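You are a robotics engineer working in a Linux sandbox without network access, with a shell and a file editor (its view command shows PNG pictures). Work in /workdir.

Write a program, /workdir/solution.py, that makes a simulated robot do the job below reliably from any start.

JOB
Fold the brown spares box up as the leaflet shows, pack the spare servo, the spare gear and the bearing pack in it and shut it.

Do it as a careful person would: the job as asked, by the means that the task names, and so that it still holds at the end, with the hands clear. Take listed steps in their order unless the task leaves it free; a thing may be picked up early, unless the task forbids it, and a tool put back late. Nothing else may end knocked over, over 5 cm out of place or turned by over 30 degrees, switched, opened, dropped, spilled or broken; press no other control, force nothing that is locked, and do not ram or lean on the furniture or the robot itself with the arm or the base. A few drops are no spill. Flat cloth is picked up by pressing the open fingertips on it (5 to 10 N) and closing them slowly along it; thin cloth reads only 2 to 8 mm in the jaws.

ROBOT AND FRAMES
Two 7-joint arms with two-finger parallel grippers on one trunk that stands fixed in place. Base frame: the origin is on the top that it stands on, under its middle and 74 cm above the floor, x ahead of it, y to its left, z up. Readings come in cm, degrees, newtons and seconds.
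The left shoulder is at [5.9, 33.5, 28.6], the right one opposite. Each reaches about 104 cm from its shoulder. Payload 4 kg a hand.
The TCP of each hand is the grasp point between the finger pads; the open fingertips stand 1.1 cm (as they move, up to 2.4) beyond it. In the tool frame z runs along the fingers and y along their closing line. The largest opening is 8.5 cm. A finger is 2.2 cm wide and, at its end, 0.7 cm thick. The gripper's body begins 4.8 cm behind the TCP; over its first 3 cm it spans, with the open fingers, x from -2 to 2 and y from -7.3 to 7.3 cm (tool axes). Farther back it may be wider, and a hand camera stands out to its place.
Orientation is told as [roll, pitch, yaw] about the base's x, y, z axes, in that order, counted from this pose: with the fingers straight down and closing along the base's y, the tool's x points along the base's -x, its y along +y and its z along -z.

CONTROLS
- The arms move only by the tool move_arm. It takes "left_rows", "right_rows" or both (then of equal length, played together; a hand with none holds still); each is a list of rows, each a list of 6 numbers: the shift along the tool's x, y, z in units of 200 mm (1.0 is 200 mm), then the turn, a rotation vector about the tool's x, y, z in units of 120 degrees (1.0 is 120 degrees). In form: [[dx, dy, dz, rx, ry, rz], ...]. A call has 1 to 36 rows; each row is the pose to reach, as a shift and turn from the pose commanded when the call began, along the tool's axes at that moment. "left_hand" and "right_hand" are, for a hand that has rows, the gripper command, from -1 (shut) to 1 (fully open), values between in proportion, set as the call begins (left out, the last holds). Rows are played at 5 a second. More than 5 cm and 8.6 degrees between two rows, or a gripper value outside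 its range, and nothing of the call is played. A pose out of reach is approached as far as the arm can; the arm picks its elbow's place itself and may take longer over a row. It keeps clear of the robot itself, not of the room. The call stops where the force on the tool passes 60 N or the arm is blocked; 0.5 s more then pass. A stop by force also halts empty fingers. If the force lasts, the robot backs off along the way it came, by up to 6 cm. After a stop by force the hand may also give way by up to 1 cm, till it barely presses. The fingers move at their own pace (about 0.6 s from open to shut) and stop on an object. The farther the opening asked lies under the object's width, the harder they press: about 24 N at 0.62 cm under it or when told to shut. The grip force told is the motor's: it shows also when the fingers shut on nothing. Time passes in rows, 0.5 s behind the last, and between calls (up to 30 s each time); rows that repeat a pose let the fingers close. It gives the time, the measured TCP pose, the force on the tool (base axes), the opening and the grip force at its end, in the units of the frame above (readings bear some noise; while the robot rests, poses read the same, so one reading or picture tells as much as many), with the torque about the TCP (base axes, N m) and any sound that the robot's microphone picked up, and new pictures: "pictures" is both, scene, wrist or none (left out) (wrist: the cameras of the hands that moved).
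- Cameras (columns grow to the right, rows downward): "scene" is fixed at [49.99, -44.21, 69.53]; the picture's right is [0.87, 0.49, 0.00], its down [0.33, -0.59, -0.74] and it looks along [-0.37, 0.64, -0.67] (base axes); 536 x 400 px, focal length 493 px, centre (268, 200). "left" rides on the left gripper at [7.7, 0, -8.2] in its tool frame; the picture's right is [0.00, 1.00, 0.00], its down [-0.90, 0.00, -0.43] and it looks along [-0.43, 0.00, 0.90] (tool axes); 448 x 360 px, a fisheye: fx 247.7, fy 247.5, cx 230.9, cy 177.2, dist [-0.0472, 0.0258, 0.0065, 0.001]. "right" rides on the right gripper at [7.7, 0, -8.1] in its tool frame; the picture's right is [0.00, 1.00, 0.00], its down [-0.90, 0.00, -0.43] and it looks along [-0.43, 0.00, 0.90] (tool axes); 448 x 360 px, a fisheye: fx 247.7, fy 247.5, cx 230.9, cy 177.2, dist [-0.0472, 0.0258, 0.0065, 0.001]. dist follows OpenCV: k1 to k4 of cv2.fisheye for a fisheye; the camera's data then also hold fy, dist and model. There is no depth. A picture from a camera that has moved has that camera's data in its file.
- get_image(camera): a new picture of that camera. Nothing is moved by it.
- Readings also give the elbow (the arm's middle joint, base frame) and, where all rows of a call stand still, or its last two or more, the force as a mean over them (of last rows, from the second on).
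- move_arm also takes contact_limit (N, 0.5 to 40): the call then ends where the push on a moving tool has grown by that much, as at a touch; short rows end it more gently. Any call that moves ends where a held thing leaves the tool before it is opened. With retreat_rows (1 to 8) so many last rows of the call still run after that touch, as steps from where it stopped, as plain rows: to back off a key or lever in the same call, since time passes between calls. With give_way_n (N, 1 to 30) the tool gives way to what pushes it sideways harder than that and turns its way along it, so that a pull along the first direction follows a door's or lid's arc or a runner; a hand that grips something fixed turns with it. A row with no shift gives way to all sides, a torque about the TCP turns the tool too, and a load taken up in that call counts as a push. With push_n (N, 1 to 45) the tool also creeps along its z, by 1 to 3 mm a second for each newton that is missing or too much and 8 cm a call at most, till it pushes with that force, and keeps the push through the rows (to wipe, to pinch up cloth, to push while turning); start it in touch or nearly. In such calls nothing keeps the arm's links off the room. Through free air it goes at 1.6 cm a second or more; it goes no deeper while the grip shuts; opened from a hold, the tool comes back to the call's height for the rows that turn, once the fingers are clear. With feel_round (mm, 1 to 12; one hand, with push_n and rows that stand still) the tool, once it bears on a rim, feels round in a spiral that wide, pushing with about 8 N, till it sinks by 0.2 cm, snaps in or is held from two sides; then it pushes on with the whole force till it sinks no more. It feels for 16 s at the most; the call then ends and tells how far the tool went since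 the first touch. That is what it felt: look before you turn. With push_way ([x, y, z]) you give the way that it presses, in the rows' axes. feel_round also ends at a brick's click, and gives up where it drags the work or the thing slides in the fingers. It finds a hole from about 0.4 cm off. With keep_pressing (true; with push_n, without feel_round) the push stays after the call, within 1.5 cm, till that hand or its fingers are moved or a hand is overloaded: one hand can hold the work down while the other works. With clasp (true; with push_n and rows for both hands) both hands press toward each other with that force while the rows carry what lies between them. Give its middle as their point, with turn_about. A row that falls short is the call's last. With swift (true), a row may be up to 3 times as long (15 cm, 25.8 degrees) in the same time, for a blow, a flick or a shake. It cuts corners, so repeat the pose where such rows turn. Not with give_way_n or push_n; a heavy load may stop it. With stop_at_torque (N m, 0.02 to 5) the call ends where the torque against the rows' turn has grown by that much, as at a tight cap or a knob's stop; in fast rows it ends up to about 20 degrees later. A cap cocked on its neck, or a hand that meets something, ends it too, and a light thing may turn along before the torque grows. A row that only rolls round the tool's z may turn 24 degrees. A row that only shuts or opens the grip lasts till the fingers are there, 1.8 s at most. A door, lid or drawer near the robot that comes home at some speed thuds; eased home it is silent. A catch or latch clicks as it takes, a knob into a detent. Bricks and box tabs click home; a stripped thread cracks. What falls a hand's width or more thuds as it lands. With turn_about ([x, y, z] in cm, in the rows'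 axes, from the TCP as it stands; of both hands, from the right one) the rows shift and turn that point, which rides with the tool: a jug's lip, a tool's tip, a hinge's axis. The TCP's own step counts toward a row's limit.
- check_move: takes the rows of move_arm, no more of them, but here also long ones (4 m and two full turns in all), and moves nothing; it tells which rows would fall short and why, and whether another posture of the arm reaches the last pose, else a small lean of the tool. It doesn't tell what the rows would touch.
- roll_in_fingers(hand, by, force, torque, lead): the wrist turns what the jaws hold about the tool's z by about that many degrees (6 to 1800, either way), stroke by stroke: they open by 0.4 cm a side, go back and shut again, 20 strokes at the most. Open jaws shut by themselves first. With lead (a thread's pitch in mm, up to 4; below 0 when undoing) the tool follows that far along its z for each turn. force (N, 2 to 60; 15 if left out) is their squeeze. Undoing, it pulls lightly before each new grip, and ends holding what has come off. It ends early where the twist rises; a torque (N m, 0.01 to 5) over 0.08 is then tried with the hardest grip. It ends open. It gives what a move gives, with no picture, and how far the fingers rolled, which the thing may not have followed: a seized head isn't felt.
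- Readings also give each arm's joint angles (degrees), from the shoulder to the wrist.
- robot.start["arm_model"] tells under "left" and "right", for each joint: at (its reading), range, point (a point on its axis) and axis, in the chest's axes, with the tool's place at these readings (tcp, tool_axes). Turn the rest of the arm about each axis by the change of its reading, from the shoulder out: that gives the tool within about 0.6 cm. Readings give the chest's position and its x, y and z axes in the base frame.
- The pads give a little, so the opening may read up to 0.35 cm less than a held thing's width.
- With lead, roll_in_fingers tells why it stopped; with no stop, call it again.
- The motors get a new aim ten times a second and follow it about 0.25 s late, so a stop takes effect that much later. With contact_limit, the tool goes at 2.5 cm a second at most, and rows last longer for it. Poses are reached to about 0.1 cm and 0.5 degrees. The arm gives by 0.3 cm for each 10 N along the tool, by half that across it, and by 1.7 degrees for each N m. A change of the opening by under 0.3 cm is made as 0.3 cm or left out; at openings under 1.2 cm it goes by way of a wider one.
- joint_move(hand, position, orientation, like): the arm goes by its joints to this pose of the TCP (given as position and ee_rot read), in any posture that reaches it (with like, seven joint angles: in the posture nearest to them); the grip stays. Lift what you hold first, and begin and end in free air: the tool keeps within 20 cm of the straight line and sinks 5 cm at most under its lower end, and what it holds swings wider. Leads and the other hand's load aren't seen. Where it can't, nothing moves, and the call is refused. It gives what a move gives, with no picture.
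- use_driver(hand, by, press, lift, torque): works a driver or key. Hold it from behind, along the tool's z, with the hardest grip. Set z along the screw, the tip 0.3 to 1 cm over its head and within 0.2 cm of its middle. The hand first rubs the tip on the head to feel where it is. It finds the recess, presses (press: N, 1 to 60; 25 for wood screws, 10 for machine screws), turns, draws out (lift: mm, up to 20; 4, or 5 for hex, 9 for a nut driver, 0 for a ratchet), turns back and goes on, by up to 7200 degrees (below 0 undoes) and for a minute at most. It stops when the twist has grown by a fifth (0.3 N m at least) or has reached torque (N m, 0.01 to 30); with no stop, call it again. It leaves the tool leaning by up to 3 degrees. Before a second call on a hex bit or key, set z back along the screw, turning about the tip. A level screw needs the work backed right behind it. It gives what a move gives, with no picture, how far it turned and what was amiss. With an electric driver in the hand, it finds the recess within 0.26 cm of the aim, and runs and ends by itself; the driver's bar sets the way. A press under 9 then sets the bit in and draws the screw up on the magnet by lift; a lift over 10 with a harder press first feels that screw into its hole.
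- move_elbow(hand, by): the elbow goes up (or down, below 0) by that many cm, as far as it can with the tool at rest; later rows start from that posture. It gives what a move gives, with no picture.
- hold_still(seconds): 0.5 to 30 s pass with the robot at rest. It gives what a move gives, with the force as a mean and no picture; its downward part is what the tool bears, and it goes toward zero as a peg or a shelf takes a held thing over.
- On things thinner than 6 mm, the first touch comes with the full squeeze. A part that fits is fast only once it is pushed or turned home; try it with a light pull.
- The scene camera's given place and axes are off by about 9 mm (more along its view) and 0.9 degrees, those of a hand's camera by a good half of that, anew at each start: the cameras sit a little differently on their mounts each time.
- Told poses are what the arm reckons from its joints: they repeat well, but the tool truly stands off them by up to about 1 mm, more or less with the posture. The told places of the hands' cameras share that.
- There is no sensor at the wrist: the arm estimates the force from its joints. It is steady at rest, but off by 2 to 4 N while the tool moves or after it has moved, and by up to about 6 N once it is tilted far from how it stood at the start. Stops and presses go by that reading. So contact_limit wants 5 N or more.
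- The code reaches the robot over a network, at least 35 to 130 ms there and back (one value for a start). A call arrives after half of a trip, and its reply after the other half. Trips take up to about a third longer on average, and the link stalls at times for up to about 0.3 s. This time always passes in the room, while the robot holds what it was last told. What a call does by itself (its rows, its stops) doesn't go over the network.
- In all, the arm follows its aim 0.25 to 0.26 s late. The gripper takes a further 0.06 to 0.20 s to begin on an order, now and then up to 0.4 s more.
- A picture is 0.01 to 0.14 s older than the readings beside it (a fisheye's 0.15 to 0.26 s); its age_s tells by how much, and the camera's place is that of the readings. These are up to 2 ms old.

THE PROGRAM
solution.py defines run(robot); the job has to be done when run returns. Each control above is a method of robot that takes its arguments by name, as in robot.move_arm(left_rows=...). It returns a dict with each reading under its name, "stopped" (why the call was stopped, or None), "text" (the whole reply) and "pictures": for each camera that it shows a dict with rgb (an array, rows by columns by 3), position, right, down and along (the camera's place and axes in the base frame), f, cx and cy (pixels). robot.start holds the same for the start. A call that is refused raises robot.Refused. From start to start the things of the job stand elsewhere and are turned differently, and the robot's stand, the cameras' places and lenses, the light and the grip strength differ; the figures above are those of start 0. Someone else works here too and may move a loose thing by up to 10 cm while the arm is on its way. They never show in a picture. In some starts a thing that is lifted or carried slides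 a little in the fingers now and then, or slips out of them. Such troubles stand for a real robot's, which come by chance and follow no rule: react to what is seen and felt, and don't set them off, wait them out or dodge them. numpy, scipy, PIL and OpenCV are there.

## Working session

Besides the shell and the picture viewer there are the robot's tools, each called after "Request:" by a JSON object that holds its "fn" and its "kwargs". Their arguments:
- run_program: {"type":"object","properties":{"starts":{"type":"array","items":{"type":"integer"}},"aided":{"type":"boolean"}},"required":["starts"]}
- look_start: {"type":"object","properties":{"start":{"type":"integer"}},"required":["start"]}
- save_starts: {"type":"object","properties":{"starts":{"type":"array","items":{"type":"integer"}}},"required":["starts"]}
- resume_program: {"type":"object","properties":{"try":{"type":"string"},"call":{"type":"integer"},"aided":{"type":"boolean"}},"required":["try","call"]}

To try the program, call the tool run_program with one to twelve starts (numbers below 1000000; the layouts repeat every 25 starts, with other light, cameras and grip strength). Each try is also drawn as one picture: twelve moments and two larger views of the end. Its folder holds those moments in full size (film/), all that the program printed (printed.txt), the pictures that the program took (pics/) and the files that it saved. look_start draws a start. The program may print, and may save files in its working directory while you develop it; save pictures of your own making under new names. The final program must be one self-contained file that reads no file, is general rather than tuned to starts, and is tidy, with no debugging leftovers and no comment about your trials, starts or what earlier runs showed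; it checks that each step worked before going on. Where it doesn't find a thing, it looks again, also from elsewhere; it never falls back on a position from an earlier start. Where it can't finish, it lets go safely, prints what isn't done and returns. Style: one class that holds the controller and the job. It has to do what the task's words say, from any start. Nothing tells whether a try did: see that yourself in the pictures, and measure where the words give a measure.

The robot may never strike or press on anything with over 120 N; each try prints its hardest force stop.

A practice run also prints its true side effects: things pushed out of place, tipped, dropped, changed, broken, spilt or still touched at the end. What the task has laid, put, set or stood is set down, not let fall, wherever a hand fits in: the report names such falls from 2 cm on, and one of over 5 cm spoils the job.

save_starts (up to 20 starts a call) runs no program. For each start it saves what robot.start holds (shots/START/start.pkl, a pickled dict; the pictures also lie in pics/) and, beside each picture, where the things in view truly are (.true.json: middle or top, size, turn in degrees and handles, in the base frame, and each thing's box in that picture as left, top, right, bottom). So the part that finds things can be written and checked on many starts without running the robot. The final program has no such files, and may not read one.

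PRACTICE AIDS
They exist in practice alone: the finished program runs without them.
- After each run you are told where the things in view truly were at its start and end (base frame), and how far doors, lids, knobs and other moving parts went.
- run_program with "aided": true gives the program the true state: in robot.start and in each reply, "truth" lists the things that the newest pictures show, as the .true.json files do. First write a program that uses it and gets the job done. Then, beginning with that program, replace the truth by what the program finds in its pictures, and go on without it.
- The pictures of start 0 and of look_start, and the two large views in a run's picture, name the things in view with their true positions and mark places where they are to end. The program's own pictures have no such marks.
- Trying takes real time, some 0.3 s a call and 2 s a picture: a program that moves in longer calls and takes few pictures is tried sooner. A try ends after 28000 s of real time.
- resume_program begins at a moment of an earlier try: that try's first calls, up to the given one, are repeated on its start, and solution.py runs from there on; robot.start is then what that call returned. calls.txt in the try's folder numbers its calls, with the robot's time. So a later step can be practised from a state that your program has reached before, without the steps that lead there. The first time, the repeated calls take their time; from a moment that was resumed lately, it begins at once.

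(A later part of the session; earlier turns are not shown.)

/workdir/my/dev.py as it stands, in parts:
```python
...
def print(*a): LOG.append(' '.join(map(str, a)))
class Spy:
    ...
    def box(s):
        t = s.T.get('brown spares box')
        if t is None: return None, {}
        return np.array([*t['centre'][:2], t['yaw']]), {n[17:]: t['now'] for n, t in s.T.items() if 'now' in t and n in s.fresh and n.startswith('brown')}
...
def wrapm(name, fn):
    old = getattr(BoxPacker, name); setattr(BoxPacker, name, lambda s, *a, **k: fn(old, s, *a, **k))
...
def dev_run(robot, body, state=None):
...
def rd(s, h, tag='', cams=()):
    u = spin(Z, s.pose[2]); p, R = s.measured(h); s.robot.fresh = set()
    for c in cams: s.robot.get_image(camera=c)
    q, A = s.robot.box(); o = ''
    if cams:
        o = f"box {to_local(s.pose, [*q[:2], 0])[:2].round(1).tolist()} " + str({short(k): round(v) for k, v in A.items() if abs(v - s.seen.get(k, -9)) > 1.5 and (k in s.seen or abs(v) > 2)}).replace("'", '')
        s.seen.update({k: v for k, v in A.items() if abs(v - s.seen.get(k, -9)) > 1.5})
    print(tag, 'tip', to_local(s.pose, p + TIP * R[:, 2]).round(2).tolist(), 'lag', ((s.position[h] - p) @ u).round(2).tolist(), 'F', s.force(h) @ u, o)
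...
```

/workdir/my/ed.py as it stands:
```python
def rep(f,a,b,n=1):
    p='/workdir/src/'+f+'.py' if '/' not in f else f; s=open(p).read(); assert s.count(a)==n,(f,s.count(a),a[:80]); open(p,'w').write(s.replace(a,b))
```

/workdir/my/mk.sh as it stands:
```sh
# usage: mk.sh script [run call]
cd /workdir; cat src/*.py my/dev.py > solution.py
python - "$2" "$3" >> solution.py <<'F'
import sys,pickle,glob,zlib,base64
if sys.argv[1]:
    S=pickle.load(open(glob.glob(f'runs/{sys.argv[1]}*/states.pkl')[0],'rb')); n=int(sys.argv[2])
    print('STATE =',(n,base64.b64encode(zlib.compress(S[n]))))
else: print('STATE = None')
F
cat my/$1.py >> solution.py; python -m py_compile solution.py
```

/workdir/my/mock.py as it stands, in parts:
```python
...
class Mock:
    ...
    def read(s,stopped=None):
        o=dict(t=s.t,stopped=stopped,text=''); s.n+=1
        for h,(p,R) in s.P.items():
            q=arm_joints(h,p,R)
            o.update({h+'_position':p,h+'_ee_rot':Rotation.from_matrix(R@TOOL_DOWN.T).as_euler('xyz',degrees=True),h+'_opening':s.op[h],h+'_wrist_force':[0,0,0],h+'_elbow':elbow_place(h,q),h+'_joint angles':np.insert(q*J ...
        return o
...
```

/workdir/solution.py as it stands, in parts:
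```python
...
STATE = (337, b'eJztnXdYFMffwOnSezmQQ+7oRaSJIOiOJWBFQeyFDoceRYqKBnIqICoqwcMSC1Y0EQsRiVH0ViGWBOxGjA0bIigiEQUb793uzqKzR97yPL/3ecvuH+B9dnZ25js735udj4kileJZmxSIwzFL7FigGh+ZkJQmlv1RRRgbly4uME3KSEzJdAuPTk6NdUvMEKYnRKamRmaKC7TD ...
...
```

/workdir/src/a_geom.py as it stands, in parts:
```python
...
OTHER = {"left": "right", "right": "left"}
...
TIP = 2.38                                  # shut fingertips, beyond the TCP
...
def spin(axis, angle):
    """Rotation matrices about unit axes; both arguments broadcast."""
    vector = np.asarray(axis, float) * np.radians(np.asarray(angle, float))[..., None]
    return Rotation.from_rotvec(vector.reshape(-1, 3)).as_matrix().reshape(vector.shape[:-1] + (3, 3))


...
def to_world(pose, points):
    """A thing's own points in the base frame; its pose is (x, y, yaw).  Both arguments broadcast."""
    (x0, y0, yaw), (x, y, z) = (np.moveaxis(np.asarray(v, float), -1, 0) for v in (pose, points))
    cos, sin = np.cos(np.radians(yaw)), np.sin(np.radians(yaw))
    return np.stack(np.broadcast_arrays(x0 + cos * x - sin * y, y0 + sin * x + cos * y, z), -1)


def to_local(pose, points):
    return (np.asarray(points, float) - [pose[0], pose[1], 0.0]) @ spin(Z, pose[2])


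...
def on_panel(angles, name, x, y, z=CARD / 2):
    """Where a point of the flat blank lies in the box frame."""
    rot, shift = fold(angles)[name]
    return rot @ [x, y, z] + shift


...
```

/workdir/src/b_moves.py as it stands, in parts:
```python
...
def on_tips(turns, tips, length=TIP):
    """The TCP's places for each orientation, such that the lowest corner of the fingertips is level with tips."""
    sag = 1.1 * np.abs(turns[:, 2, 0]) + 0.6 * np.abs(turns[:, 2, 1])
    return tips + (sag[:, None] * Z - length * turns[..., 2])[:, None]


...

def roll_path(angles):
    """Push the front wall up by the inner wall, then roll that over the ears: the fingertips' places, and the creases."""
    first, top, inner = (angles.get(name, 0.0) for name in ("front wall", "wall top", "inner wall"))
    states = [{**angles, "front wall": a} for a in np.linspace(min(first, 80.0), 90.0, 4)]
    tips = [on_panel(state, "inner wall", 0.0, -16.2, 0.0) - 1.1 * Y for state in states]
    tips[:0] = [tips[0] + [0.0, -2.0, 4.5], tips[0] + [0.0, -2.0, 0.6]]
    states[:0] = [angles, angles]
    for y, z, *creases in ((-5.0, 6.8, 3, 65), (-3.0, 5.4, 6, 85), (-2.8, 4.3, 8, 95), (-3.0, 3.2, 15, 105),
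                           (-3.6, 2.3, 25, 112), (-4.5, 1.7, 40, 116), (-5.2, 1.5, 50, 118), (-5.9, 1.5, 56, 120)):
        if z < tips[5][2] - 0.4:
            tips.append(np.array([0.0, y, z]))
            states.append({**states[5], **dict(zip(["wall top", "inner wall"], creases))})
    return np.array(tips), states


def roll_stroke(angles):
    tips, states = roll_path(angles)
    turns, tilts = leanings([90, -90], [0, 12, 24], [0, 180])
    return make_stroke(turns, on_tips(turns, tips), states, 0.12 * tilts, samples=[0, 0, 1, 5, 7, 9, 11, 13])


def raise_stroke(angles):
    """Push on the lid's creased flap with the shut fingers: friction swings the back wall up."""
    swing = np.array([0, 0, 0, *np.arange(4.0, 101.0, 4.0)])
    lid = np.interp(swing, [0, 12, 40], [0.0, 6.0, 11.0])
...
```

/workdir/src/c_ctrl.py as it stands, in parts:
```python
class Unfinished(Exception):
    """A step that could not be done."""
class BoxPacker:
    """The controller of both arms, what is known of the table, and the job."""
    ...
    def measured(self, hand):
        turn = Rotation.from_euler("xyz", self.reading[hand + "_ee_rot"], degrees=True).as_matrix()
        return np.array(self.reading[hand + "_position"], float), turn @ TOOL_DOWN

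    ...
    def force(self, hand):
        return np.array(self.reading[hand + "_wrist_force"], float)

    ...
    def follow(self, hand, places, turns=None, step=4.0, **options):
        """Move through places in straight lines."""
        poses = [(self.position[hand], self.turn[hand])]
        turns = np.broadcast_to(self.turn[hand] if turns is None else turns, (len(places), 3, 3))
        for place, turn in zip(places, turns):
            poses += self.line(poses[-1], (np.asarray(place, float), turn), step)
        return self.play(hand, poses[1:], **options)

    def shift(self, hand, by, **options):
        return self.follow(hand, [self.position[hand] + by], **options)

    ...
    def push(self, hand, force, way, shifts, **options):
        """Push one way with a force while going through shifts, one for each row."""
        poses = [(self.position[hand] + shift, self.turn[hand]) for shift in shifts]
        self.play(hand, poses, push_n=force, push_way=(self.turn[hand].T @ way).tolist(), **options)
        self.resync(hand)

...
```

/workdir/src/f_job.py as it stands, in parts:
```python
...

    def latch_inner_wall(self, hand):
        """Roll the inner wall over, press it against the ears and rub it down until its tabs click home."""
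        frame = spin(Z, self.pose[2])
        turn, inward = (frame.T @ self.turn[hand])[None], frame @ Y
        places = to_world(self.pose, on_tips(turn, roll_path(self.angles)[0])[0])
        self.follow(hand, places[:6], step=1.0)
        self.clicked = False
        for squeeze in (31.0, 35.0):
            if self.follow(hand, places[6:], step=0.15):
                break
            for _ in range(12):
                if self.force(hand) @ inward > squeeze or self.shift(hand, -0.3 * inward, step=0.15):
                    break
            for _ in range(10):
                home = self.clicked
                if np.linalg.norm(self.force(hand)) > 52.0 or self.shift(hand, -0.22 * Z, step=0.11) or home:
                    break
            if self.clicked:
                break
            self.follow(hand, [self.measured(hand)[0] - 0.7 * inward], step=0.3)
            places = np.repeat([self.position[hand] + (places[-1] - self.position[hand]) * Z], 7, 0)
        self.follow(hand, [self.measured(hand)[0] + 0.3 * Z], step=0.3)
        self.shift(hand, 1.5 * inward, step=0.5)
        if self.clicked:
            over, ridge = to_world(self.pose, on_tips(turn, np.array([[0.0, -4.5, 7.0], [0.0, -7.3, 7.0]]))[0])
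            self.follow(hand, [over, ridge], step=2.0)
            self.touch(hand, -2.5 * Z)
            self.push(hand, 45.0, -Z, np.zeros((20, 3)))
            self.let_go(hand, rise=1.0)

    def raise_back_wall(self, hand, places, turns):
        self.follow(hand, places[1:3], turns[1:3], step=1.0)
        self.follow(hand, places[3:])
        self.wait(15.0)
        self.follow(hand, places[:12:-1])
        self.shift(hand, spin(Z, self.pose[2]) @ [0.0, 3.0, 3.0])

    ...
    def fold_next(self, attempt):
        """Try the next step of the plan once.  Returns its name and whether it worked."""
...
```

```bash
cd /workdir; python - <<'F'
exec(open('/workdir/my/ed.py').read())
s=open('/workdir/src/b_moves.py').read(); a=s.index('def roll_path'); b=s.index('def roll_stroke')
rep('b_moves',s[a:b],'''def roll_path(angles):
    """Push the front wall up and roll the inner wall over the ears: the fingertips' places, and the creases.

    The first six places bring the front wall up: by the inner wall where that stands upright, and by
    friction on the ridge where it has been rolled over before.
    """
    states = [{**angles, "front wall": a} for a in np.linspace(min(angles["front wall"], 80.0), 90.0, 4)]
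    if angles.get("wall top", 0.0) + angles["inner wall"] < 75:
        tips = [on_panel(state, "inner wall", 0.0, -16.2, 0.0) - 1.1 * Y for state in states]
        lead = np.array([[0.0, -2.0, 4.5], [0.0, -2.0, 0.6]])
        roll = [(-5.0, 6.8, 3, 65), (-3.0, 5.4, 6, 85), (-2.8, 4.3, 8, 95), (-3.0, 3.3, 15, 105), (-3.6, 2.6, 25, 112)]
    else:
        tips = [on_panel(state, "wall top", 0.0, -13.09, 0.0) - [0.0, 0.4, 0.3] for state in states]
        lead = np.array([[0.0, -2.0, 5.0], [0.0, -1.2, 0.2]])
        roll = [(-5.3, 5.0, 40, 85), (-4.6, 4.2, 40, 92), (-4.2, 3.3, 40, 100)]
    tips, states = [*(tips[0] + lead), *tips], [angles, angles, *states]
    for y, z, top, inner in roll + [(-4.5, 2.2, 40, 116), (-5.2, 2.1, 50, 118), (-5.9, 2.1, 56, 120)]:
        if z < tips[5][2]:
            tips.append(np.array([0.0, y, z]))
            states.append({**states[5], "wall top": top, "inner wall": inner})
    return np.array(tips), states


''')
s=open('/workdir/src/f_job.py').read(); a=s.index('    def latch_inner_wall'); b=s.index('    def raise_back_wall')
rep('f_job',s[a:b],'''    def latch_inner_wall(self, hand):
        """Roll the inner wall over, press it against the ears and rub it down until its tabs click home."""
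        frame = spin(Z, self.pose[2])
        turn, inward = (frame.T @ self.turn[hand])[None], frame @ Y
        places = to_world(self.pose, on_tips(turn, roll_path(self.angles)[0])[0])
        self.follow(hand, places[:2])
        self.follow(hand, places[2:6], step=0.5)
        self.clicked = False
        for squeeze in (25.0, 30.0):
            if self.follow(hand, places[6:], step=0.15):
                break
            for _ in range(14):
                if self.force(hand) @ inward > squeeze or self.shift(hand, -0.3 * inward, step=0.15):
                    break
            self.push(hand, 45.0, -Z, np.zeros((30, 3)))
            if self.clicked:
                break
            self.shift(hand, 0.5 * inward + 0.2 * Z, step=0.15)
            places = np.repeat([self.position[hand] + (places[-1] + 0.2 * Z - self.position[hand]) * Z], 7, 0)
        self.shift(hand, 1.5 * inward + 0.5 * Z, step=0.5)

''')
F
cat > my/x3.py <<'F'
USE_TRUTH = False
C=('right',)
ON=[0]
def _l(old,s,hand):
    ON[0]=1; old(s,hand); ON[0]=0
wrapm('latch_inner_wall',_l)
def _p(old,s,hand,*a,**k):
    r=old(s,hand,*a,**k)
    if ON[0]: rd(s,hand,'push' if 'push_n' in k else 'mv',(hand,))
    return r
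wrapm('play',_p)
def body(b):
    if b.angles.get('wall top',0)>20: b.angles.update({'front wall':52,'wall top':39,'inner wall':72})
    b.fold_next(0)
def run(robot): dev_run(robot, body, STATE)
F
sh my/mk.sh x3 067_start14 337
```

```text
(no output)
```

Request:
{"fn": "resume_program", "kwargs": {"try": "067_start14", "call": 337, "aided": true}}

```text
start 14: the program ran to its end; ended at 673 s after 65 calls; force stops 0; side effects: none; picture: runs/070_start14/film.png
truly, at the start (base frame, cm): brown spares box middle [26.5, 35.7, 0.2], turned 123.0 degrees; spare servo middle [47.8, 50.7, 1.0], turned 21.0 degrees; brown spares box inside top [26.4, 35.6, 0.3], turned 123.0 degrees; spare gear middle [25.0, 57.5, 1.0], turned -45.0 degrees; bearing pack middle [3.2, -9.8, 1.1], turned 153.0 degrees; box leaflet middle [31.5, 2.3, 13.3], turned -155.0 degrees; brown spares box inner wall middle [39.6, 44.1, 0.2], turned to 0.0 degrees (shut 90.0, open 0.0); brown spares box wall top middle [37.3, 42.6, 0.2], turned to -0.0 degrees (shut 90.0, open 0.0); brown spares box front wall middle [35.0, 41.1, 0.2], turned to -0.0 degrees (shut 90.0, open 0.0); brown spares box right front ear middle [28.7, 51.4, 0.2], turned to -0.0 degrees (shut 90.0, open 0.0); brown spares box left side middle [33.0, 25.6, 0.2], turned to 0.0 degrees (shut 90.0, open 0.0); brown spares box left front ear middle [41.7, 31.1, 0.2], turned to -0.0 degrees (shut 90.0, open 0.0); brown spares box left back ear middle [24.6, 20.2, 0.2], turned to 0.0 degrees (shut 90.0, open 0.0); brown spares box right side middle [20.0, 45.9, 0.2], turned to 0.0 degrees (shut 90.0, open 0.0); brown spares box left lid wing middle [15.7, 15.7, 0.2], turned to 0.0 degrees (shut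 90.0, open 0.0); brown spares box back wall middle [18.1, 30.3, 0.2], turned to -0.0 degrees (shut 90.0, open 0.0)
truly, at the end (base frame, cm): brown spares box middle [30.1, 27.3, 0.2], turned -58.0 degrees; spare servo middle [57.9, 61.9, 1.0], turned -1.0 degrees; brown spares box inside top [30.3, 27.4, 0.3], turned -58.0 degrees; brown spares box wall top middle [21.2, 21.6, 4.3], turned to 39.9 degrees (shut 90.0, open 0.0); brown spares box inner wall middle [23.1, 22.9, 5.3], turned to 72.2 degrees (shut 90.0, open 0.0); brown spares box front wall middle [22.4, 22.4, 2.1], turned to 52.0 degrees (shut 90.0, open 0.0); brown spares box right back ear middle [40.1, 25.1, 2.8], turned to 92.6 degrees (shut 90.0, open 0.0); brown spares box left back ear middle [32.4, 37.4, 2.9], turned to 90.2 degrees (shut 90.0, open 0.0); brown spares box back wall middle [38.6, 32.7, 0.2], turned to 0.0 degrees (shut 90.0, open 0.0); brown spares box right front ear middle [27.6, 17.4, 2.8], turned to 87.7 degrees (shut 90.0, open 0.0); brown spares box left front ear middle [20.0, 29.3, 3.0], turned to 86.9 degrees (shut 90.0, open 0.0); brown spares box right side middle [35.4, 19.0, 2.6], turned to 84.7 degrees (shut 90.0, open 0.0); brown spares box left side middle [24.8, 35.8, 2.5], turned to 81.6 degrees (shut 90.0, open 0.0); brown spares box lid middle [46.7, 37.8, 0.2], turned to -0.0 degrees (shut 90.0, open 0.0); brown spares box right lid wing middle [52.9, 28.6, 0.2], turned to 0.0 degrees (shut 90.0, open 0.0); brown spares box left lid wing middle [41.1, 47.3, 0.2], turned to 0.1 degrees (shut 90.0, open 0.0)
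truly, parts that move: brown spares box inner wall turns from 90 (shut) to 0 (open) degrees: 0 at the start, 0 to 125 on the way, 72.2 at the end; brown spares box wall top turns from 90 (shut) to 0 (open) degrees: -0 at the start, -0 to 69.7 on the way, 39.9 at the end; brown spares box front wall turns from 90 (shut) to 0 (open) degrees: -0 at the start, -0 to 91.6 on the way, 52 at the end; brown spares box right front ear turns from 90 (shut) to 0 (open) degrees: -0 at the start, -0 to 96.9 on the way, 87.7 at the end; brown spares box left side turns from 90 (shut) to 0 (open) degrees: 0 at the start, 0 to 88.3 on the way, 81.6 at the end; brown spares box left front ear turns from 90 (shut) to 0 (open) degrees: -0 at the start, -0 to 96.2 on the way, 86.9 at the end; brown spares box left back ear turns from 90 (shut) to 0 (open) degrees: 0 at the start, 0 to 90.3 on the way, 90.2 at the end; brown spares box right side turns from 90 (shut) to 0 (open) degrees: 0 at the start, 0 to 88.3 on the way, 84.7 at the end
FINISHED
```

```bash
cd /workdir; cat runs/070*/log.txt | cut -c1-200; sh my/mk.sh x3 067_start14 410
```

```text
== 337 wall top t=588
  by right x -0.0 -1.0 0.0 z -0.2 0.0 -1.0 hold 0.0 5.9 3.0 z -0.0 -0.6 -0.8
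mv tip [-0.03, -14.81, 7.9] lag [0.03, 0.05, 0.07] F [ 0.3 -0.2 -1.3] box [-0.0, -0.1] {iw: 33, wt: 2, rbe: 93, lbe: 90, fw: 50, rs: 79, rfe: 93, ls: 77, lfe: 96}
mv tip [-0.07, -6.87, 8.25] lag [0.06, -0.01, -0.05] F [-0.3 -2.4 -2.2] box [-0.0, -0.1] {iw: 44, wt: 5, fw: 86}
mv tip [0.05, -4.31, 2.75] lag [-0.07, -1.51, -0.52] F [-3.8 18.7  1. ] box [0.1, -0.2] {iw: 118, wt: 26, fw: 90, rs: 85, rfe: 89, ls: 85, lfe: 89}
mv tip [0.08, -4.69, 2.6] lag [-0.1, -1.43, -0.37] F [-3.4 17.6 -1.4] box [0.1, -0.2] {iw: 120, wt: 31}
mv tip [0.12, -5.25, 2.32] lag [-0.13, -1.19, -0.09] F [-2.3 16.1 -1.2] box [0.1, -0.2] {iw: 125, wt: 37}
mv tip [0.15, -5.68, 2.13] lag [-0.16, -1.06, 0.09] F [-0.9 15.1 -0.9] box [0.1, -0.3] {wt: 45, rs: 87, ls: 87}
mv tip [0.18, -5.96, 2.0] lag [-0.19, -1.09, 0.22] F [-2.4 16.5 -1. ] box [0.1, -0.3] {wt: 52}
mv tip [0.23, -6.11, 1.98] lag [-0.24, -1.24, 0.24] F [-2.8 18.9 -1.8] box [0.1, -0.3] {iw: 123, wt: 55}
mv tip [0.31, -6.17, 1.97] lag [-0.32, -1.48, 0.25] F [-2.7 21.5 -1.8] box [0.1, -0.4] {}
mv tip [0.37, -6.33, 1.96] lag [-0.38, -1.61, 0.26] F [-1.7 23.7 -3.1] box [0.2, -0.6] {}
mv tip [0.41, -6.5, 2.0] lag [-0.42, -1.74, 0.22] F [-1.1 25.4 -4.1] box [0.3, -0.8] {}
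push tip [0.23, -6.51, 1.49] lag [-0.24, -1.74, 0.74] F [11.6 11.  44.8] box [0.2, -0.7] {iw: 109, wt: 70}
mv tip [0.22, -6.51, 1.47] lag [0.02, 0.49, 0.21] F [12.3  3.9 45.2] box [0.2, -0.7] {}
mv tip [0.21, -6.5, 1.48] lag [0.03, 0.48, 0.94] F [ 8.1  7.8 31.3] box [0.2, -0.7] {}
mv tip [0.19, -6.51, 1.48] lag [0.04, 0.19, 0.94] F [ 7.2 12.2 30.2] box [0.2, -0.7] {}
mv tip [0.18, -6.5, 1.49] lag [0.05, -0.12, 0.94] F [ 5.2 16.1 29. ] box [0.1, -0.8] {}
mv tip [0.17, -6.5, 1.49] lag [0.05, -0.41, 0.94] F [ 3.  22.1 27.1] box [0.1, -0.8] {}
mv tip [0.16, -6.5, 1.5] lag [0.06, -0.7, 0.93] F [ 2.2 26.5 25.8] box [0.1, -0.8] {}
mv tip [0.16, -6.52, 1.51] lag [0.06, -0.98, 0.92] F [ 1.2 30.6 24.6] box [0.1, -0.8] {}
    53 STOP stopped in row 30 (right hand): the arm was blocked; the commanded pose is now the measured one
push tip [0.17, -6.42, 1.5] lag [0.0, 0.0, 0.0] F [-0.9  0.8  0. ] box [0.1, -0.8] {wt: 66}
mv tip [0.13, -6.03, 1.7] lag [0.03, 0.11, 0.0] F [ 0.9  2.2 -2.9] box [0.1, -0.8] {wt: 59}
mv tip [0.11, -4.55, 2.2] lag [0.05, 0.13, 0.0] F [-0.6  0.7  1.6] box [0.1, -0.8] {iw: 94, wt: 52, fw: 87}
  look 65 [ 30.1  27.3 -58. ] err [-0.01, 0.12, -0.52]  {'iw': (91, 72), 'wt': (41, 40), 'fw': (50, 52), 'rs': (90, 85), 'rfe': (90, 88), 'ls': (90, 82), 'lfe': (90, 87)} 
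  FAILED wall top
FINISHED
t=672 calls=65 real=62
```

```bash
cd /workdir; cat > my/x3.py <<'F'
USE_TRUTH = False
def rt(s,h,tag):
    s.robot.get_image(camera=h); q,_=s.robot.box(); A={n[17:]:t['now'] for n,t in s.robot.T.items() if 'now' in t}
    p,R=s.measured(h); u=spin(Z,s.pose[2]); z=u.T@R[:,2]
    tab=on_panel(A,'inner wall',0,-17.7)
    print(tag,'tip',to_local([*q[:2],s.pose[2]],p+TIP*R[:,2]).round(2).tolist(),f'lead {np.degrees(-z[1]):.1f}','F',s.force(h)@u,[A[k] for k in('front wall','wall top','inner wall')],f'edge {tab[1]:.3f} {tab[2]:.2f}')
def latch(self, hand):
    frame = spin(Z, self.pose[2]); o=OTHER[hand]
    turn, inward = (frame.T @ self.turn[hand])[None], frame @ Y
    places = to_world(self.pose, on_tips(turn, roll_path(self.angles)[0])[0])
    self.follow(hand, places[:6], step=1.0)
    self.clicked = False
    self.follow(hand,places[6:],step=0.15)
    for _ in range(14):
        if self.force(hand) @ inward > 25 or self.shift(hand, -0.3 * inward, step=0.15): break
    rt(self,hand,'sq')
    for _ in range(14):
        if np.linalg.norm(self.force(hand)) > 50.0 or self.shift(hand, -0.3 * Z, step=0.1): break
        rt(self,hand,'rub')
    raise Unfinished('x')
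BoxPacker.latch_inner_wall=latch
def run(robot): dev_run(robot, BoxPacker.do_steps, STATE)
F
sh my/mk.sh x3 067_start14 337
```

```text
(no output)
```

Request:
{"fn": "resume_program", "kwargs": {"try": "067_start14", "call": 337, "aided": true}}

```text
start 14: the program ran to its end; ended at 656 s after 53 calls; force stops 0; side effects: spares box is still touched; spares box inner is still touched; picture: runs/071_start14/film.png
truly, at the start (base frame, cm): brown spares box middle [26.5, 35.7, 0.2], turned 123.0 degrees; spare servo middle [47.8, 50.7, 1.0], turned 21.0 degrees; brown spares box inside top [26.4, 35.6, 0.3], turned 123.0 degrees; spare gear middle [25.0, 57.5, 1.0], turned -45.0 degrees; bearing pack middle [3.2, -9.8, 1.1], turned 153.0 degrees; box leaflet middle [31.5, 2.3, 13.3], turned -155.0 degrees; brown spares box inner wall middle [39.6, 44.1, 0.2], turned to 0.0 degrees (shut 90.0, open 0.0); brown spares box wall top middle [37.3, 42.6, 0.2], turned to -0.0 degrees (shut 90.0, open 0.0); brown spares box front wall middle [35.0, 41.1, 0.2], turned to -0.0 degrees (shut 90.0, open 0.0); brown spares box right front ear middle [28.7, 51.4, 0.2], turned to -0.0 degrees (shut 90.0, open 0.0); brown spares box left side middle [33.0, 25.6, 0.2], turned to 0.0 degrees (shut 90.0, open 0.0); brown spares box left front ear middle [41.7, 31.1, 0.2], turned to -0.0 degrees (shut 90.0, open 0.0); brown spares box left back ear middle [24.6, 20.2, 0.2], turned to 0.0 degrees (shut 90.0, open 0.0); brown spares box right side middle [20.0, 45.9, 0.2], turned to 0.0 degrees (shut 90.0, open 0.0); brown spares box left lid wing middle [15.7, 15.7, 0.2], turned to 0.0 degrees (shut 90.0, open 0.0); brown spares box back wall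 middle [18.1, 30.3, 0.2], turned to -0.0 degrees (shut 90.0, open 0.0)
truly, at the end (base frame, cm): brown spares box middle [29.7, 26.9, 0.1], turned -58.0 degrees; spare servo middle [57.9, 61.9, 1.0], turned -1.0 degrees; brown spares box inside top [29.8, 27.0, 0.3], turned -58.0 degrees; brown spares box inner wall middle [23.7, 23.1, 2.5], turned to 85.7 degrees (shut 90.0, open 0.0); brown spares box wall top middle [23.5, 23.0, 4.9], turned to 94.9 degrees (shut 90.0, open 0.0); brown spares box front wall middle [23.2, 22.8, 2.6], turned to 89.5 degrees (shut 90.0, open 0.0); brown spares box back wall middle [38.2, 32.3, 0.1], turned to 0.2 degrees (shut 90.0, open 0.0); brown spares box right front ear middle [27.1, 17.3, 2.6], turned to 89.6 degrees (shut 90.0, open 0.0); brown spares box right back ear middle [39.5, 24.9, 2.5], turned to 92.6 degrees (shut 90.0, open 0.0); brown spares box left back ear middle [32.1, 36.7, 2.5], turned to 90.3 degrees (shut 90.0, open 0.0); brown spares box left front ear middle [19.9, 28.7, 2.6], turned to 89.6 degrees (shut 90.0, open 0.0); brown spares box right side middle [34.8, 18.7, 2.6], turned to 89.8 degrees (shut 90.0, open 0.0); brown spares box left side middle [24.5, 35.1, 2.6], turned to 89.8 degrees (shut 90.0, open 0.0); brown spares box lid middle [46.2, 37.4, 0.2], turned to -0.2 degrees (shut 90.0, open 0.0); brown spares box right lid wing middle [52.4, 28.2, 0.2], turned to 0.0 degrees (shut 90.0, open 0.0); brown spares box left lid wing middle [40.6, 46.9, 0.2], turned to 0.1 degrees (shut 90.0, open 0.0)
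truly, parts that move: brown spares box inner wall turns from 90 (shut) to 0 (open) degrees: 0 at the start, 0 to 125 on the way, 85.7 at the end; brown spares box wall top turns from 90 (shut) to 0 (open) degrees: -0 at the start, -0 to 94.9 on the way, 94.9 at the end; brown spares box front wall turns from 90 (shut) to 0 (open) degrees: -0 at the start, -0 to 91.6 on the way, 89.5 at the end; brown spares box right front ear turns from 90 (shut) to 0 (open) degrees: -0 at the start, -0 to 96.9 on the way, 89.6 at the end; brown spares box left side turns from 90 (shut) to 0 (open) degrees: 0 at the start, 0 to 89.8 on the way, 89.8 at the end; brown spares box left front ear turns from 90 (shut) to 0 (open) degrees: -0 at the start, -0 to 96.2 on the way, 89.6 at the end; brown spares box left back ear turns from 90 (shut) to 0 (open) degrees: 0 at the start, 0 to 90.3 on the way, 90.3 at the end; brown spares box right side turns from 90 (shut) to 0 (open) degrees: 0 at the start, 0 to 89.8 on the way, 89.8 at the end
UNFINISHED Unfinished('x') 53 ['fold_next:1807', 'latch:2005']
```

```bash
cd /workdir; cat runs/071*/log.txt | cut -c1-200
```

```text
== 337 wall top t=588
  by right x -0.0 -1.0 0.0 z -0.2 0.0 -1.0 hold 0.0 5.9 3.0 z -0.0 -0.6 -0.8
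sq tip [0.25, -5.82, 1.98] lead -1.4 F [-0.6 26.  -4. ] [90.6, 55.7, 122.3] edge -6.963 0.70
rub tip [0.29, -5.79, 1.98] lead -1.3 F [ 0.2 24.6 -1.8] [90.6, 56.0, 122.0] edge -6.961 0.70
rub tip [0.3, -5.79, 1.98] lead -1.3 F [ 1.4 23.4 -1.8] [90.6, 56.7, 121.5] edge -6.973 0.69
rub tip [0.29, -5.81, 1.97] lead -1.2 F [ 2.6 21.8  3.4] [90.5, 57.4, 120.8] edge -6.970 0.69
rub tip [0.28, -5.8, 1.95] lead -1.2 F [ 4.1 20.7  8.2] [90.5, 58.4, 120.1] edge -6.988 0.68
rub tip [0.2, -5.81, 1.69] lead -1.0 F [ 3.4 20.7  8.4] [90.5, 59.2, 119.5] edge -7.000 0.67
rub tip [0.17, -5.79, 1.61] lead -1.0 F [ 3.8 20.2 13.3] [90.4, 60.1, 118.5] edge -6.988 0.66
rub tip [0.16, -5.8, 1.59] lead -1.0 F [ 4.7 19.1 16.6] [90.3, 62.1, 116.7] edge -6.994 0.64
rub tip [0.15, -5.83, 1.55] lead -1.0 F [ 6.4 18.1 21.4] [90.0, 67.2, 112.0] edge -7.005 0.59
rub tip [0.15, -5.83, 1.46] lead -0.9 F [ 7.1 17.5 24.1] [89.6, 75.7, 103.8] edge -7.002 0.51
    44 heard: click, click
rub tip [0.11, -5.81, 1.37] lead -0.8 F [ 8.1 16.  28.3] [89.5, 80.8, 98.9] edge -7.007 0.46
rub tip [0.1, -5.81, 1.35] lead -0.8 F [ 9.6 14.8 32.8] [89.5, 82.4, 97.3] edge -7.004 0.44
rub tip [0.1, -5.78, 1.26] lead -0.8 F [ 9.6 13.5 35.6] [89.5, 89.4, 91.2] edge -7.070 0.36
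rub tip [0.08, -5.77, 1.22] lead -0.8 F [10.9 12.3 39.4] [89.5, 91.9, 88.6] edge -7.062 0.33
rub tip [0.09, -5.77, 1.19] lead -0.7 F [12.2 10.9 44.4] [89.5, 94.8, 85.7] edge -7.064 0.30
UNFINISHED Unfinished('x') 53 ['fold_next:1807', 'latch:2005']
t=656 calls=53 real=44
```

```bash
cd /workdir; python - <<'F'
exec(open('/workdir/my/ed.py').read())
s=open('/workdir/src/f_job.py').read(); a=s.index('    def latch_inner_wall'); b=s.index('    def raise_back_wall')
rep('f_job',s[a:b],'''    def rub_down(self, hand, lean):
        """Keep the fingers flat against the inner wall and draw it down, by friction and by the step above the pads."""
        frame = spin(Z, self.pose[2])
        for _ in range(36):
            _, squeeze, press = self.force(hand) @ frame
            position, turn = self.measured(hand)
            if press > (38.0 if self.clicked else 42.0) or position[2] + TIP * turn[2, 2] < 0.9:
                return
            skew = np.clip(0.7 * (np.degrees(-turn[:, 2] @ frame[:, 1]) - lean), -1.0, 1.0)
            step = [0.0, np.clip(0.04 * (squeeze - 21.0), -0.3, 0.1), -0.28 * (squeeze > 17.0 or press > 8.0)]
            if self.follow(hand, [self.position[hand] + frame @ step], spin(frame @ X, skew) @ self.turn[hand], step=0.11):
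                return

    def latch_inner_wall(self, hand):
        """Roll the inner wall over the ears and rub it down until its tabs click home."""
        frame, turn = spin(Z, self.pose[2]), self.turn[hand]
        places = to_world(self.pose, on_tips((frame.T @ turn)[None], roll_path(self.angles)[0])[0])
        self.follow(hand, places[:2])
        self.follow(hand, places[2:6], step=0.5)
        self.clicked = False
        if not self.follow(hand, places[6:], step=0.15):
            for lean in (0.0, 1.0, -0.7):
                self.rub_down(hand, lean)
                if self.clicked:
                    break
                self.shift(hand, (places[-1] - self.position[hand]) * Z, step=0.2)
        self.follow(hand, [self.measured(hand)[0] + frame @ [0.0, 0.0, 0.3]], step=0.3)
        self.follow(hand, [self.position[hand] + frame @ [0.0, 1.5, 0.3]], turn, step=0.5)

''')
F
cat > my/x3.py <<'F'
USE_TRUTH = False
def rt(s,h,tag):
    s.robot.get_image(camera=h); q,_=s.robot.box(); A={n[17:]:t['now'] for n,t in s.robot.T.items() if 'now' in t}
    p,R=s.measured(h); u=spin(Z,s.pose[2]); z=u.T@R[:,2]
    tab=on_panel(A,'inner wall',0,-17.7)
    print(tag,to_local([*q[:2],s.pose[2]],p+TIP*R[:,2])[1:].round(2).tolist(),f'lead {np.degrees(-z[1]):.1f}','F',(s.force(h)@u)[1:],[A[k] for k in('front wall','wall top','inner wall')],f'edge {tab[1]:.3f} {tab[2]:.2f}')
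ON=[0]
def _l(old,s,hand):
    ON[0]=1; old(s,hand); ON[0]=0
wrapm('latch_inner_wall',_l)
def _p(old,s,hand,*a,**k):
    r=old(s,hand,*a,**k)
    if ON[0]: rt(s,hand,'')
    return r
wrapm('play',_p)
def body(b):
    if b.angles.get('wall top',0)>20: b.angles.update({'front wall':52,'wall top':39,'inner wall':72})
    b.fold_next(0)
def run(robot): dev_run(robot, body, STATE)
F
sh my/mk.sh x3 067_start14 337
```

```text
(no output)
```

Request:
{"fn": "resume_program", "kwargs": {"try": "067_start14", "call": 337, "aided": true}}

```text
start 14: the program ran to its end; ended at 665 s after 69 calls; force stops 0; side effects: none; picture: runs/072_start14/film.png
truly, at the start (base frame, cm): brown spares box middle [26.5, 35.7, 0.2], turned 123.0 degrees; spare servo middle [47.8, 50.7, 1.0], turned 21.0 degrees; brown spares box inside top [26.4, 35.6, 0.3], turned 123.0 degrees; spare gear middle [25.0, 57.5, 1.0], turned -45.0 degrees; bearing pack middle [3.2, -9.8, 1.1], turned 153.0 degrees; box leaflet middle [31.5, 2.3, 13.3], turned -155.0 degrees; brown spares box inner wall middle [39.6, 44.1, 0.2], turned to 0.0 degrees (shut 90.0, open 0.0); brown spares box wall top middle [37.3, 42.6, 0.2], turned to -0.0 degrees (shut 90.0, open 0.0); brown spares box front wall middle [35.0, 41.1, 0.2], turned to -0.0 degrees (shut 90.0, open 0.0); brown spares box right front ear middle [28.7, 51.4, 0.2], turned to -0.0 degrees (shut 90.0, open 0.0); brown spares box left side middle [33.0, 25.6, 0.2], turned to 0.0 degrees (shut 90.0, open 0.0); brown spares box left front ear middle [41.7, 31.1, 0.2], turned to -0.0 degrees (shut 90.0, open 0.0); brown spares box left back ear middle [24.6, 20.2, 0.2], turned to 0.0 degrees (shut 90.0, open 0.0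); brown spares box right side middle [20.0, 45.9, 0.2], turned to 0.0 degrees (shut 90.0, open 0.0); brown spares box left lid wing middle [15.7, 15.7, 0.2], turned to 0.0 degrees (shut 90.0, open 0.0); brown spares box back wall middle [18.1, 30.3, 0.2], turned to -0.0 degrees (shut 90.0, open 0.0)
truly, at the end (base frame, cm): brown spares box middle [30.1, 27.4, 0.2], turned -58.0 degrees; spare servo middle [57.9, 61.9, 1.0], turned -1.0 degrees; brown spares box inside top [30.3, 27.5, 0.3], turned -58.0 degrees; brown spares box wall top middle [23.9, 23.5, 5.0], turned to 87.2 degrees (shut 90.0, open 0.0); brown spares box right back ear middle [39.9, 25.3, 2.6], turned to 92.6 degrees (shut 90.0, open 0.0); brown spares box left back ear middle [32.6, 37.2, 2.6], turned to 90.3 degrees (shut 90.0, open 0.0); brown spares box front wall middle [23.6, 23.3, 2.6], turned to 89.4 degrees (shut 90.0, open 0.0); brown spares box back wall middle [38.7, 32.7, 0.2], turned to 0.0 degrees (shut 90.0, open 0.0); brown spares box inner wall middle [24.2, 23.7, 2.6], turned to 91.9 degrees (shut 90.0, open 0.0); brown spares box right front ear middle [27.5, 17.7, 2.6], turned to 89.6 degrees (shut 90.0, open 0.0); brown spares box right side middle [35.3, 19.2, 2.6], turned to 89.1 degrees (shut 90.0, open 0.0); brown spares box left side middle [25.0, 35.6, 2.6], turned to 89.1 degrees (shut 90.0, open 0.0); brown spares box lid middle [46.8, 37.8, 0.2], turned to -0.0 degrees (shut 90.0, open 0.0); brown spares box right lid wing middle [52.9, 28.6, 0.2], turned to 0.0 degrees (shut 90.0, open 0.0); brown spares box left lid wing middle [41.2, 47.3, 0.2], turned to 0.1 degrees (shut 90.0, open 0.0); box leaflet middle [31.5, 2.3, 13.3], turned -155.0 degrees
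truly, parts that move: brown spares box inner wall turns from 90 (shut) to 0 (open) degrees: 0 at the start, 0 to 124.5 on the way, 91.9 at the end; brown spares box wall top turns from 90 (shut) to 0 (open) degrees: -0 at the start, -0 to 88.7 on the way, 87.2 at the end; brown spares box front wall turns from 90 (shut) to 0 (open) degrees: -0 at the start, -0 to 91.6 on the way, 89.4 at the end; brown spares box right front ear turns from 90 (shut) to 0 (open) degrees: -0 at the start, -0 to 96.9 on the way, 89.6 at the end; brown spares box left side turns from 90 (shut) to 0 (open) degrees: 0 at the start, 0 to 89.1 on the way, 89.1 at the end; brown spares box left front ear turns from 90 (shut) to 0 (open) degrees: -0 at the start, -0 to 96.2 on the way, 89.6 at the end; brown spares box left back ear turns from 90 (shut) to 0 (open) degrees: 0 at the start, 0 to 90.3 on the way, 90.3 at the end; brown spares box right side turns from 90 (shut) to 0 (open) degrees: 0 at the start, 0 to 89.1 on the way, 89.1 at the end
FINISHED
```

```bash
cd /workdir; cat runs/072*/log.txt | cut -c1-200; sh my/mk.sh x3 067_start0 416
```

```text
== 337 wall top t=588
  by right x -0.0 -1.0 0.0 z -0.2 0.0 -1.0 hold 0.0 5.9 3.0 z -0.0 -0.6 -0.8
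 [-14.78, 8.01] lead 0.2 F [-1.1 -0.9] [49.7, 2.2, 32.9] edge -11.568 8.91
 [-6.89, 8.22] lead 0.2 F [-1.8 -0.4] [84.6, 4.7, 45.4] edge -4.868 8.85
 [-4.29, 2.72] lead -1.8 F [19.9  1.3] [89.5, 27.5, 118.6] edge -4.801 1.72
 [-4.69, 2.4] lead -0.6 F [15.3  1.2] [89.8, 33.3, 121.6] edge -5.353 1.32
 [-5.2, 2.1] lead 0.2 F [13.5 -1.1] [90.4, 40.5, 124.4] edge -6.034 0.98
 [-5.57, 1.92] lead 0.2 F [13.1 -1.1] [90.6, 47.9, 124.4] edge -6.558 0.80
 [-5.79, 1.83] lead 0.2 F [14.2 -0.7] [90.7, 53.3, 123.6] edge -6.889 0.72
 [-5.77, 1.78] lead 0.2 F [15.8 -0.8] [90.7, 56.7, 122.3] edge -7.036 0.69
 [-5.82, 1.77] lead 0.1 F [17.9 -0.6] [90.6, 57.5, 121.8] edge -7.057 0.68
 [-5.84, 1.79] lead -0.3 F [19.4 -0.4] [90.6, 57.8, 121.3] edge -7.039 0.68
 [-5.87, 1.78] lead -0.0 F [17.6  1.7] [90.6, 58.3, 121.0] edge -7.052 0.68
 [-5.88, 1.77] lead -0.1 F [18.1  6.1] [90.6, 59.0, 120.4] edge -7.056 0.67
 [-5.87, 1.75] lead -0.1 F [18.7 10. ] [90.5, 59.6, 119.8] edge -7.054 0.66
 [-5.78, 1.63] lead -0.2 F [19.5 11. ] [90.5, 60.2, 119.3] edge -7.059 0.66
 [-5.79, 1.59] lead 0.1 F [17.8 15.3] [90.4, 61.1, 118.5] edge -7.063 0.65
 [-5.82, 1.56] lead 0.1 F [18.8 18.5] [90.3, 62.8, 116.8] edge -7.055 0.63
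 [-5.82, 1.52] lead -0.1 F [19.9 23.1] [90.1, 66.4, 113.5] edge -7.064 0.60
 [-5.82, 1.43] lead -0.0 F [19.  25.5] [89.8, 73.6, 106.6] edge -7.063 0.53
 [-5.82, 1.39] lead -0.0 F [20.5 28.3] [89.6, 80.1, 100.3] edge -7.064 0.46
    53 heard: click, click
 [-5.83, 1.37] lead -0.0 F [19.4 32.5] [89.5, 81.1, 99.3] edge -7.062 0.45
 [-5.83, 1.35] lead -0.0 F [19.8 36.6] [89.5, 83.0, 97.4] edge -7.059 0.43
 [-5.84, 1.29] lead 0.2 F [18.2 39.9] [89.5, 87.0, 93.5] edge -7.063 0.39
 [-5.86, 1.48] lead 1.4 F [ 3.6 -2.9] [89.5, 88.7, 91.9] edge -7.070 0.37
 [-4.49, 1.81] lead 0.1 F [ 0.2 -1.6] [89.4, 87.3, 91.9] edge -6.959 0.39
  look 69 [ 30.1  27.4 -58. ] err [0.08, 0.0, -0.6]  {'iw': (90, 92), 'wt': (80, 87), 'fw': (87, 89), 'rs': (90, 89), 'rfe': (90, 90), 'ls': (90, 89), 'lfe': (90, 90)} 
FINISHED
t=664 calls=69 real=54
```

Request:
{"fn": "resume_program", "kwargs": {"try": "067_start0", "call": 416, "aided": true}}

```text
start 0: the program ran to its end; ended at 763 s after 57 calls; force stops 0; side effects: none; picture: runs/073_start0/film.png
truly, at the start (base frame, cm): brown spares box middle [15.9, 13.5, 0.2], turned 9.0 degrees; spare servo middle [16.8, -14.1, 1.0], turned -32.0 degrees; brown spares box inside top [15.9, 13.7, 0.3], turned 9.0 degrees; spare gear middle [4.2, -11.8, 1.0], turned -132.0 degrees; bearing pack middle [17.8, 60.9, 1.1], turned -113.0 degrees; brown spares box right front ear middle [29.4, 5.3, 0.2], turned to -0.0 degrees (shut 90.0, open 0.0); brown spares box right side middle [27.8, 15.4, 0.2], turned to 0.0 degrees (shut 90.0, open 0.0); brown spares box right back ear middle [26.3, 25.3, 0.2], turned to 0.0 degrees (shut 90.0, open 0.0); brown spares box front wall middle [17.5, 3.6, 0.2], turned to -0.0 degrees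 (shut 90.0, open 0.0); brown spares box wall top middle [17.9, 0.9, 0.2], turned to -0.0 degrees (shut 90.0, open 0.0); brown spares box inner wall middle [18.3, -1.8, 0.2], turned to 0.0 degrees (shut 90.0, open 0.0); brown spares box right lid wing middle [23.7, 34.9, 0.2], turned to 0.0 degrees (shut 90.0, open 0.0); brown spares box lid flap middle [11.5, 41.9, 0.2], turned to 0.0 degrees (shut 90.0, open 0.0); brown spares box back wall middle [14.3, 23.5, 0.2], turned to -0.0 degrees (shut 90.0, open 0.0); brown spares box lid middle [12.9, 32.9, 0.2], turned to 0.0 degrees (shut 90.0, open 0.0)
truly, at the end (base frame, cm): brown spares box middle [19.0, -10.4, 0.2], turned -65.0 degrees; spare servo middle [-18.0, 58.0, 1.0], turned 117.0 degrees; brown spares box inside top [19.1, -10.4, 0.3], turned -65.0 degrees; brown spares box wall top middle [12.3, -13.6, 5.0], turned to 86.3 degrees (shut 90.0, open 0.0); brown spares box left back ear middle [22.4, -1.1, 2.6], turned to 94.7 degrees (shut 90.0, open 0.0); brown spares box front wall middle [12.0, -13.7, 2.6], turned to 89.4 degrees (shut 90.0, open 0.0); brown spares box back wall middle [28.1, -6.1, 0.2], turned to 0.2 degrees (shut 90.0, open 0.0); brown spares box right back ear middle [28.6, -13.6, 2.6], turned to 88.6 degrees (shut 90.0, open 0.0); brown spares box inner wall middle [12.7, -13.4, 2.6], turned to 92.8 degrees (shut 90.0, open 0.0); brown spares box left front ear middle [9.4, -7.4, 2.6], turned to 89.6 degrees (shut 90.0, open 0.0); brown spares box left side middle [14.8, -1.7, 2.6], turned to 89.1 degrees (shut 90.0, open 0.0); brown spares box right side middle [23.1, -19.2, 2.6], turned to 89.1 degrees (shut 90.0, open 0.0); brown spares box lid middle [36.7, -2.1, 0.2], turned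 to -0.3 degrees (shut 90.0, open 0.0); brown spares box left lid wing middle [32.3, 8.0, 0.2], turned to 0.1 degrees (shut 90.0, open 0.0); brown spares box right lid wing middle [41.7, -11.9, 0.2], turned to 0.1 degrees (shut 90.0, open 0.0); brown spares box lid flap middle [44.9, 1.8, 0.1], turned to -0.0 degrees (shut 90.0, open 0.0)
truly, parts that move: brown spares box right front ear turns from 90 (shut) to 0 (open) degrees: -0 at the start, -17.9 to 156.5 on the way, 89.6 at the end; brown spares box right side turns from 90 (shut) to 0 (open) degrees: 0 at the start, 0 to 142.4 on the way, 89.1 at the end; brown spares box right back ear turns from 90 (shut) to 0 (open) degrees: 0 at the start, -17.9 to 154.5 on the way, 88.6 at the end; brown spares box front wall turns from 90 (shut) to 0 (open) degrees: -0 at the start, -0 to 91.1 on the way, 89.4 at the end; brown spares box wall top turns from 90 (shut) to 0 (open) degrees: -0 at the start, -0 to 87.1 on the way, 86.3 at the end; brown spares box inner wall turns from 90 (shut) to 0 (open) degrees: 0 at the start, -1.5 to 124.7 on the way, 92.8 at the end; brown spares box right lid wing turns from 90 (shut) to 0 (open) degrees: 0 at the start, 0 to 0.1 on the way, 0.1 at the end; brown spares box lid flap turns from 90 (shut) to 0 (open) degrees: 0 at the start, 0 to 0 on the way, -0 at the end
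FINISHED
```

```bash
cd /workdir; cat runs/073*/log.txt | cut -c1-200
```

```text
== 416 wall top t=709
  look 8 [ 19.1 -10.4 -65. ] err [-0.17, 0.19, 0.92]  {'ls': (90, 84)} 
  by left x -0.0 -1.0 -0.0 z 0.2 -0.0 -1.0 hold 0.0 5.9 3.0 z -0.0 -0.6 -0.8
 [-12.46, 4.55] lead 0.2 F [-0.1  0.2] [51.1, 38.8, 71.9] edge -6.292 5.96
 [-8.49, 5.48] lead 1.0 F [-8.1  1.6] [91.1, 39.6, 68.0] edge -2.780 3.96
 [-5.69, 1.96] lead -0.3 F [ 5.6 -3. ] [90.4, 58.9, 118.8] edge -6.922 0.67
 [-5.77, 1.95] lead -0.4 F [ 7.2 -0.6] [90.5, 59.3, 119.6] edge -7.015 0.67
 [-5.8, 1.94] lead -0.1 F [12.7 -0.3] [90.5, 59.6, 119.8] edge -7.054 0.66
 [-5.82, 1.94] lead -0.2 F [16.6 -0.2] [90.5, 59.7, 119.7] edge -7.053 0.66
 [-5.87, 1.96] lead -0.3 F [19.1 -0.2] [90.5, 59.8, 119.6] edge -7.053 0.66
 [-5.82, 1.95] lead -0.1 F [20.2  6.2] [90.5, 60.2, 119.2] edge -7.051 0.66
 [-5.81, 1.89] lead -0.1 F [20.8  9.3] [90.4, 61.4, 118.2] edge -7.061 0.65
 [-5.85, 1.66] lead 0.2 F [19.8 12.1] [90.3, 62.7, 117.0] edge -7.063 0.64
 [-5.87, 1.64] lead 0.2 F [20.2 16.3] [90.2, 64.3, 115.5] edge -7.065 0.62
 [-5.9, 1.61] lead 0.3 F [20.7 20.2] [90.0, 68.2, 111.8] edge -7.065 0.58
 [-5.89, 1.48] lead 0.3 F [21.6 23.6] [89.6, 78.9, 101.5] edge -7.066 0.48
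    41 heard: click, click
 [-5.81, 1.45] lead 0.4 F [21.9 28.5] [89.6, 80.7, 99.8] edge -7.071 0.46
 [-5.78, 1.43] lead 0.2 F [23.7 36.8] [89.5, 82.2, 98.3] edge -7.069 0.44
 [-5.77, 1.39] lead 0.3 F [22.2 40.1] [89.5, 86.2, 94.3] edge -7.064 0.40
 [-5.73, 1.55] lead 0.2 F [ 2.4 -1.7] [89.5, 87.1, 92.7] edge -7.007 0.39
 [-4.35, 1.96] lead 0.4 F [0.2 0.3] [89.4, 86.3, 92.8] edge -6.951 0.40
  look 57 [ 19.  -10.4 -65. ] err [-0.01, 0.02, 0.07]  {'wt': (98, 86), 'iw': (90, 93), 'fw': (88, 89), 'lfe': (90, 90), 'rfe': (90, 90), 'ls': (90, 89), 'rs': (90, 89)} 
FINISHED
t=763 calls=57 real=42
```

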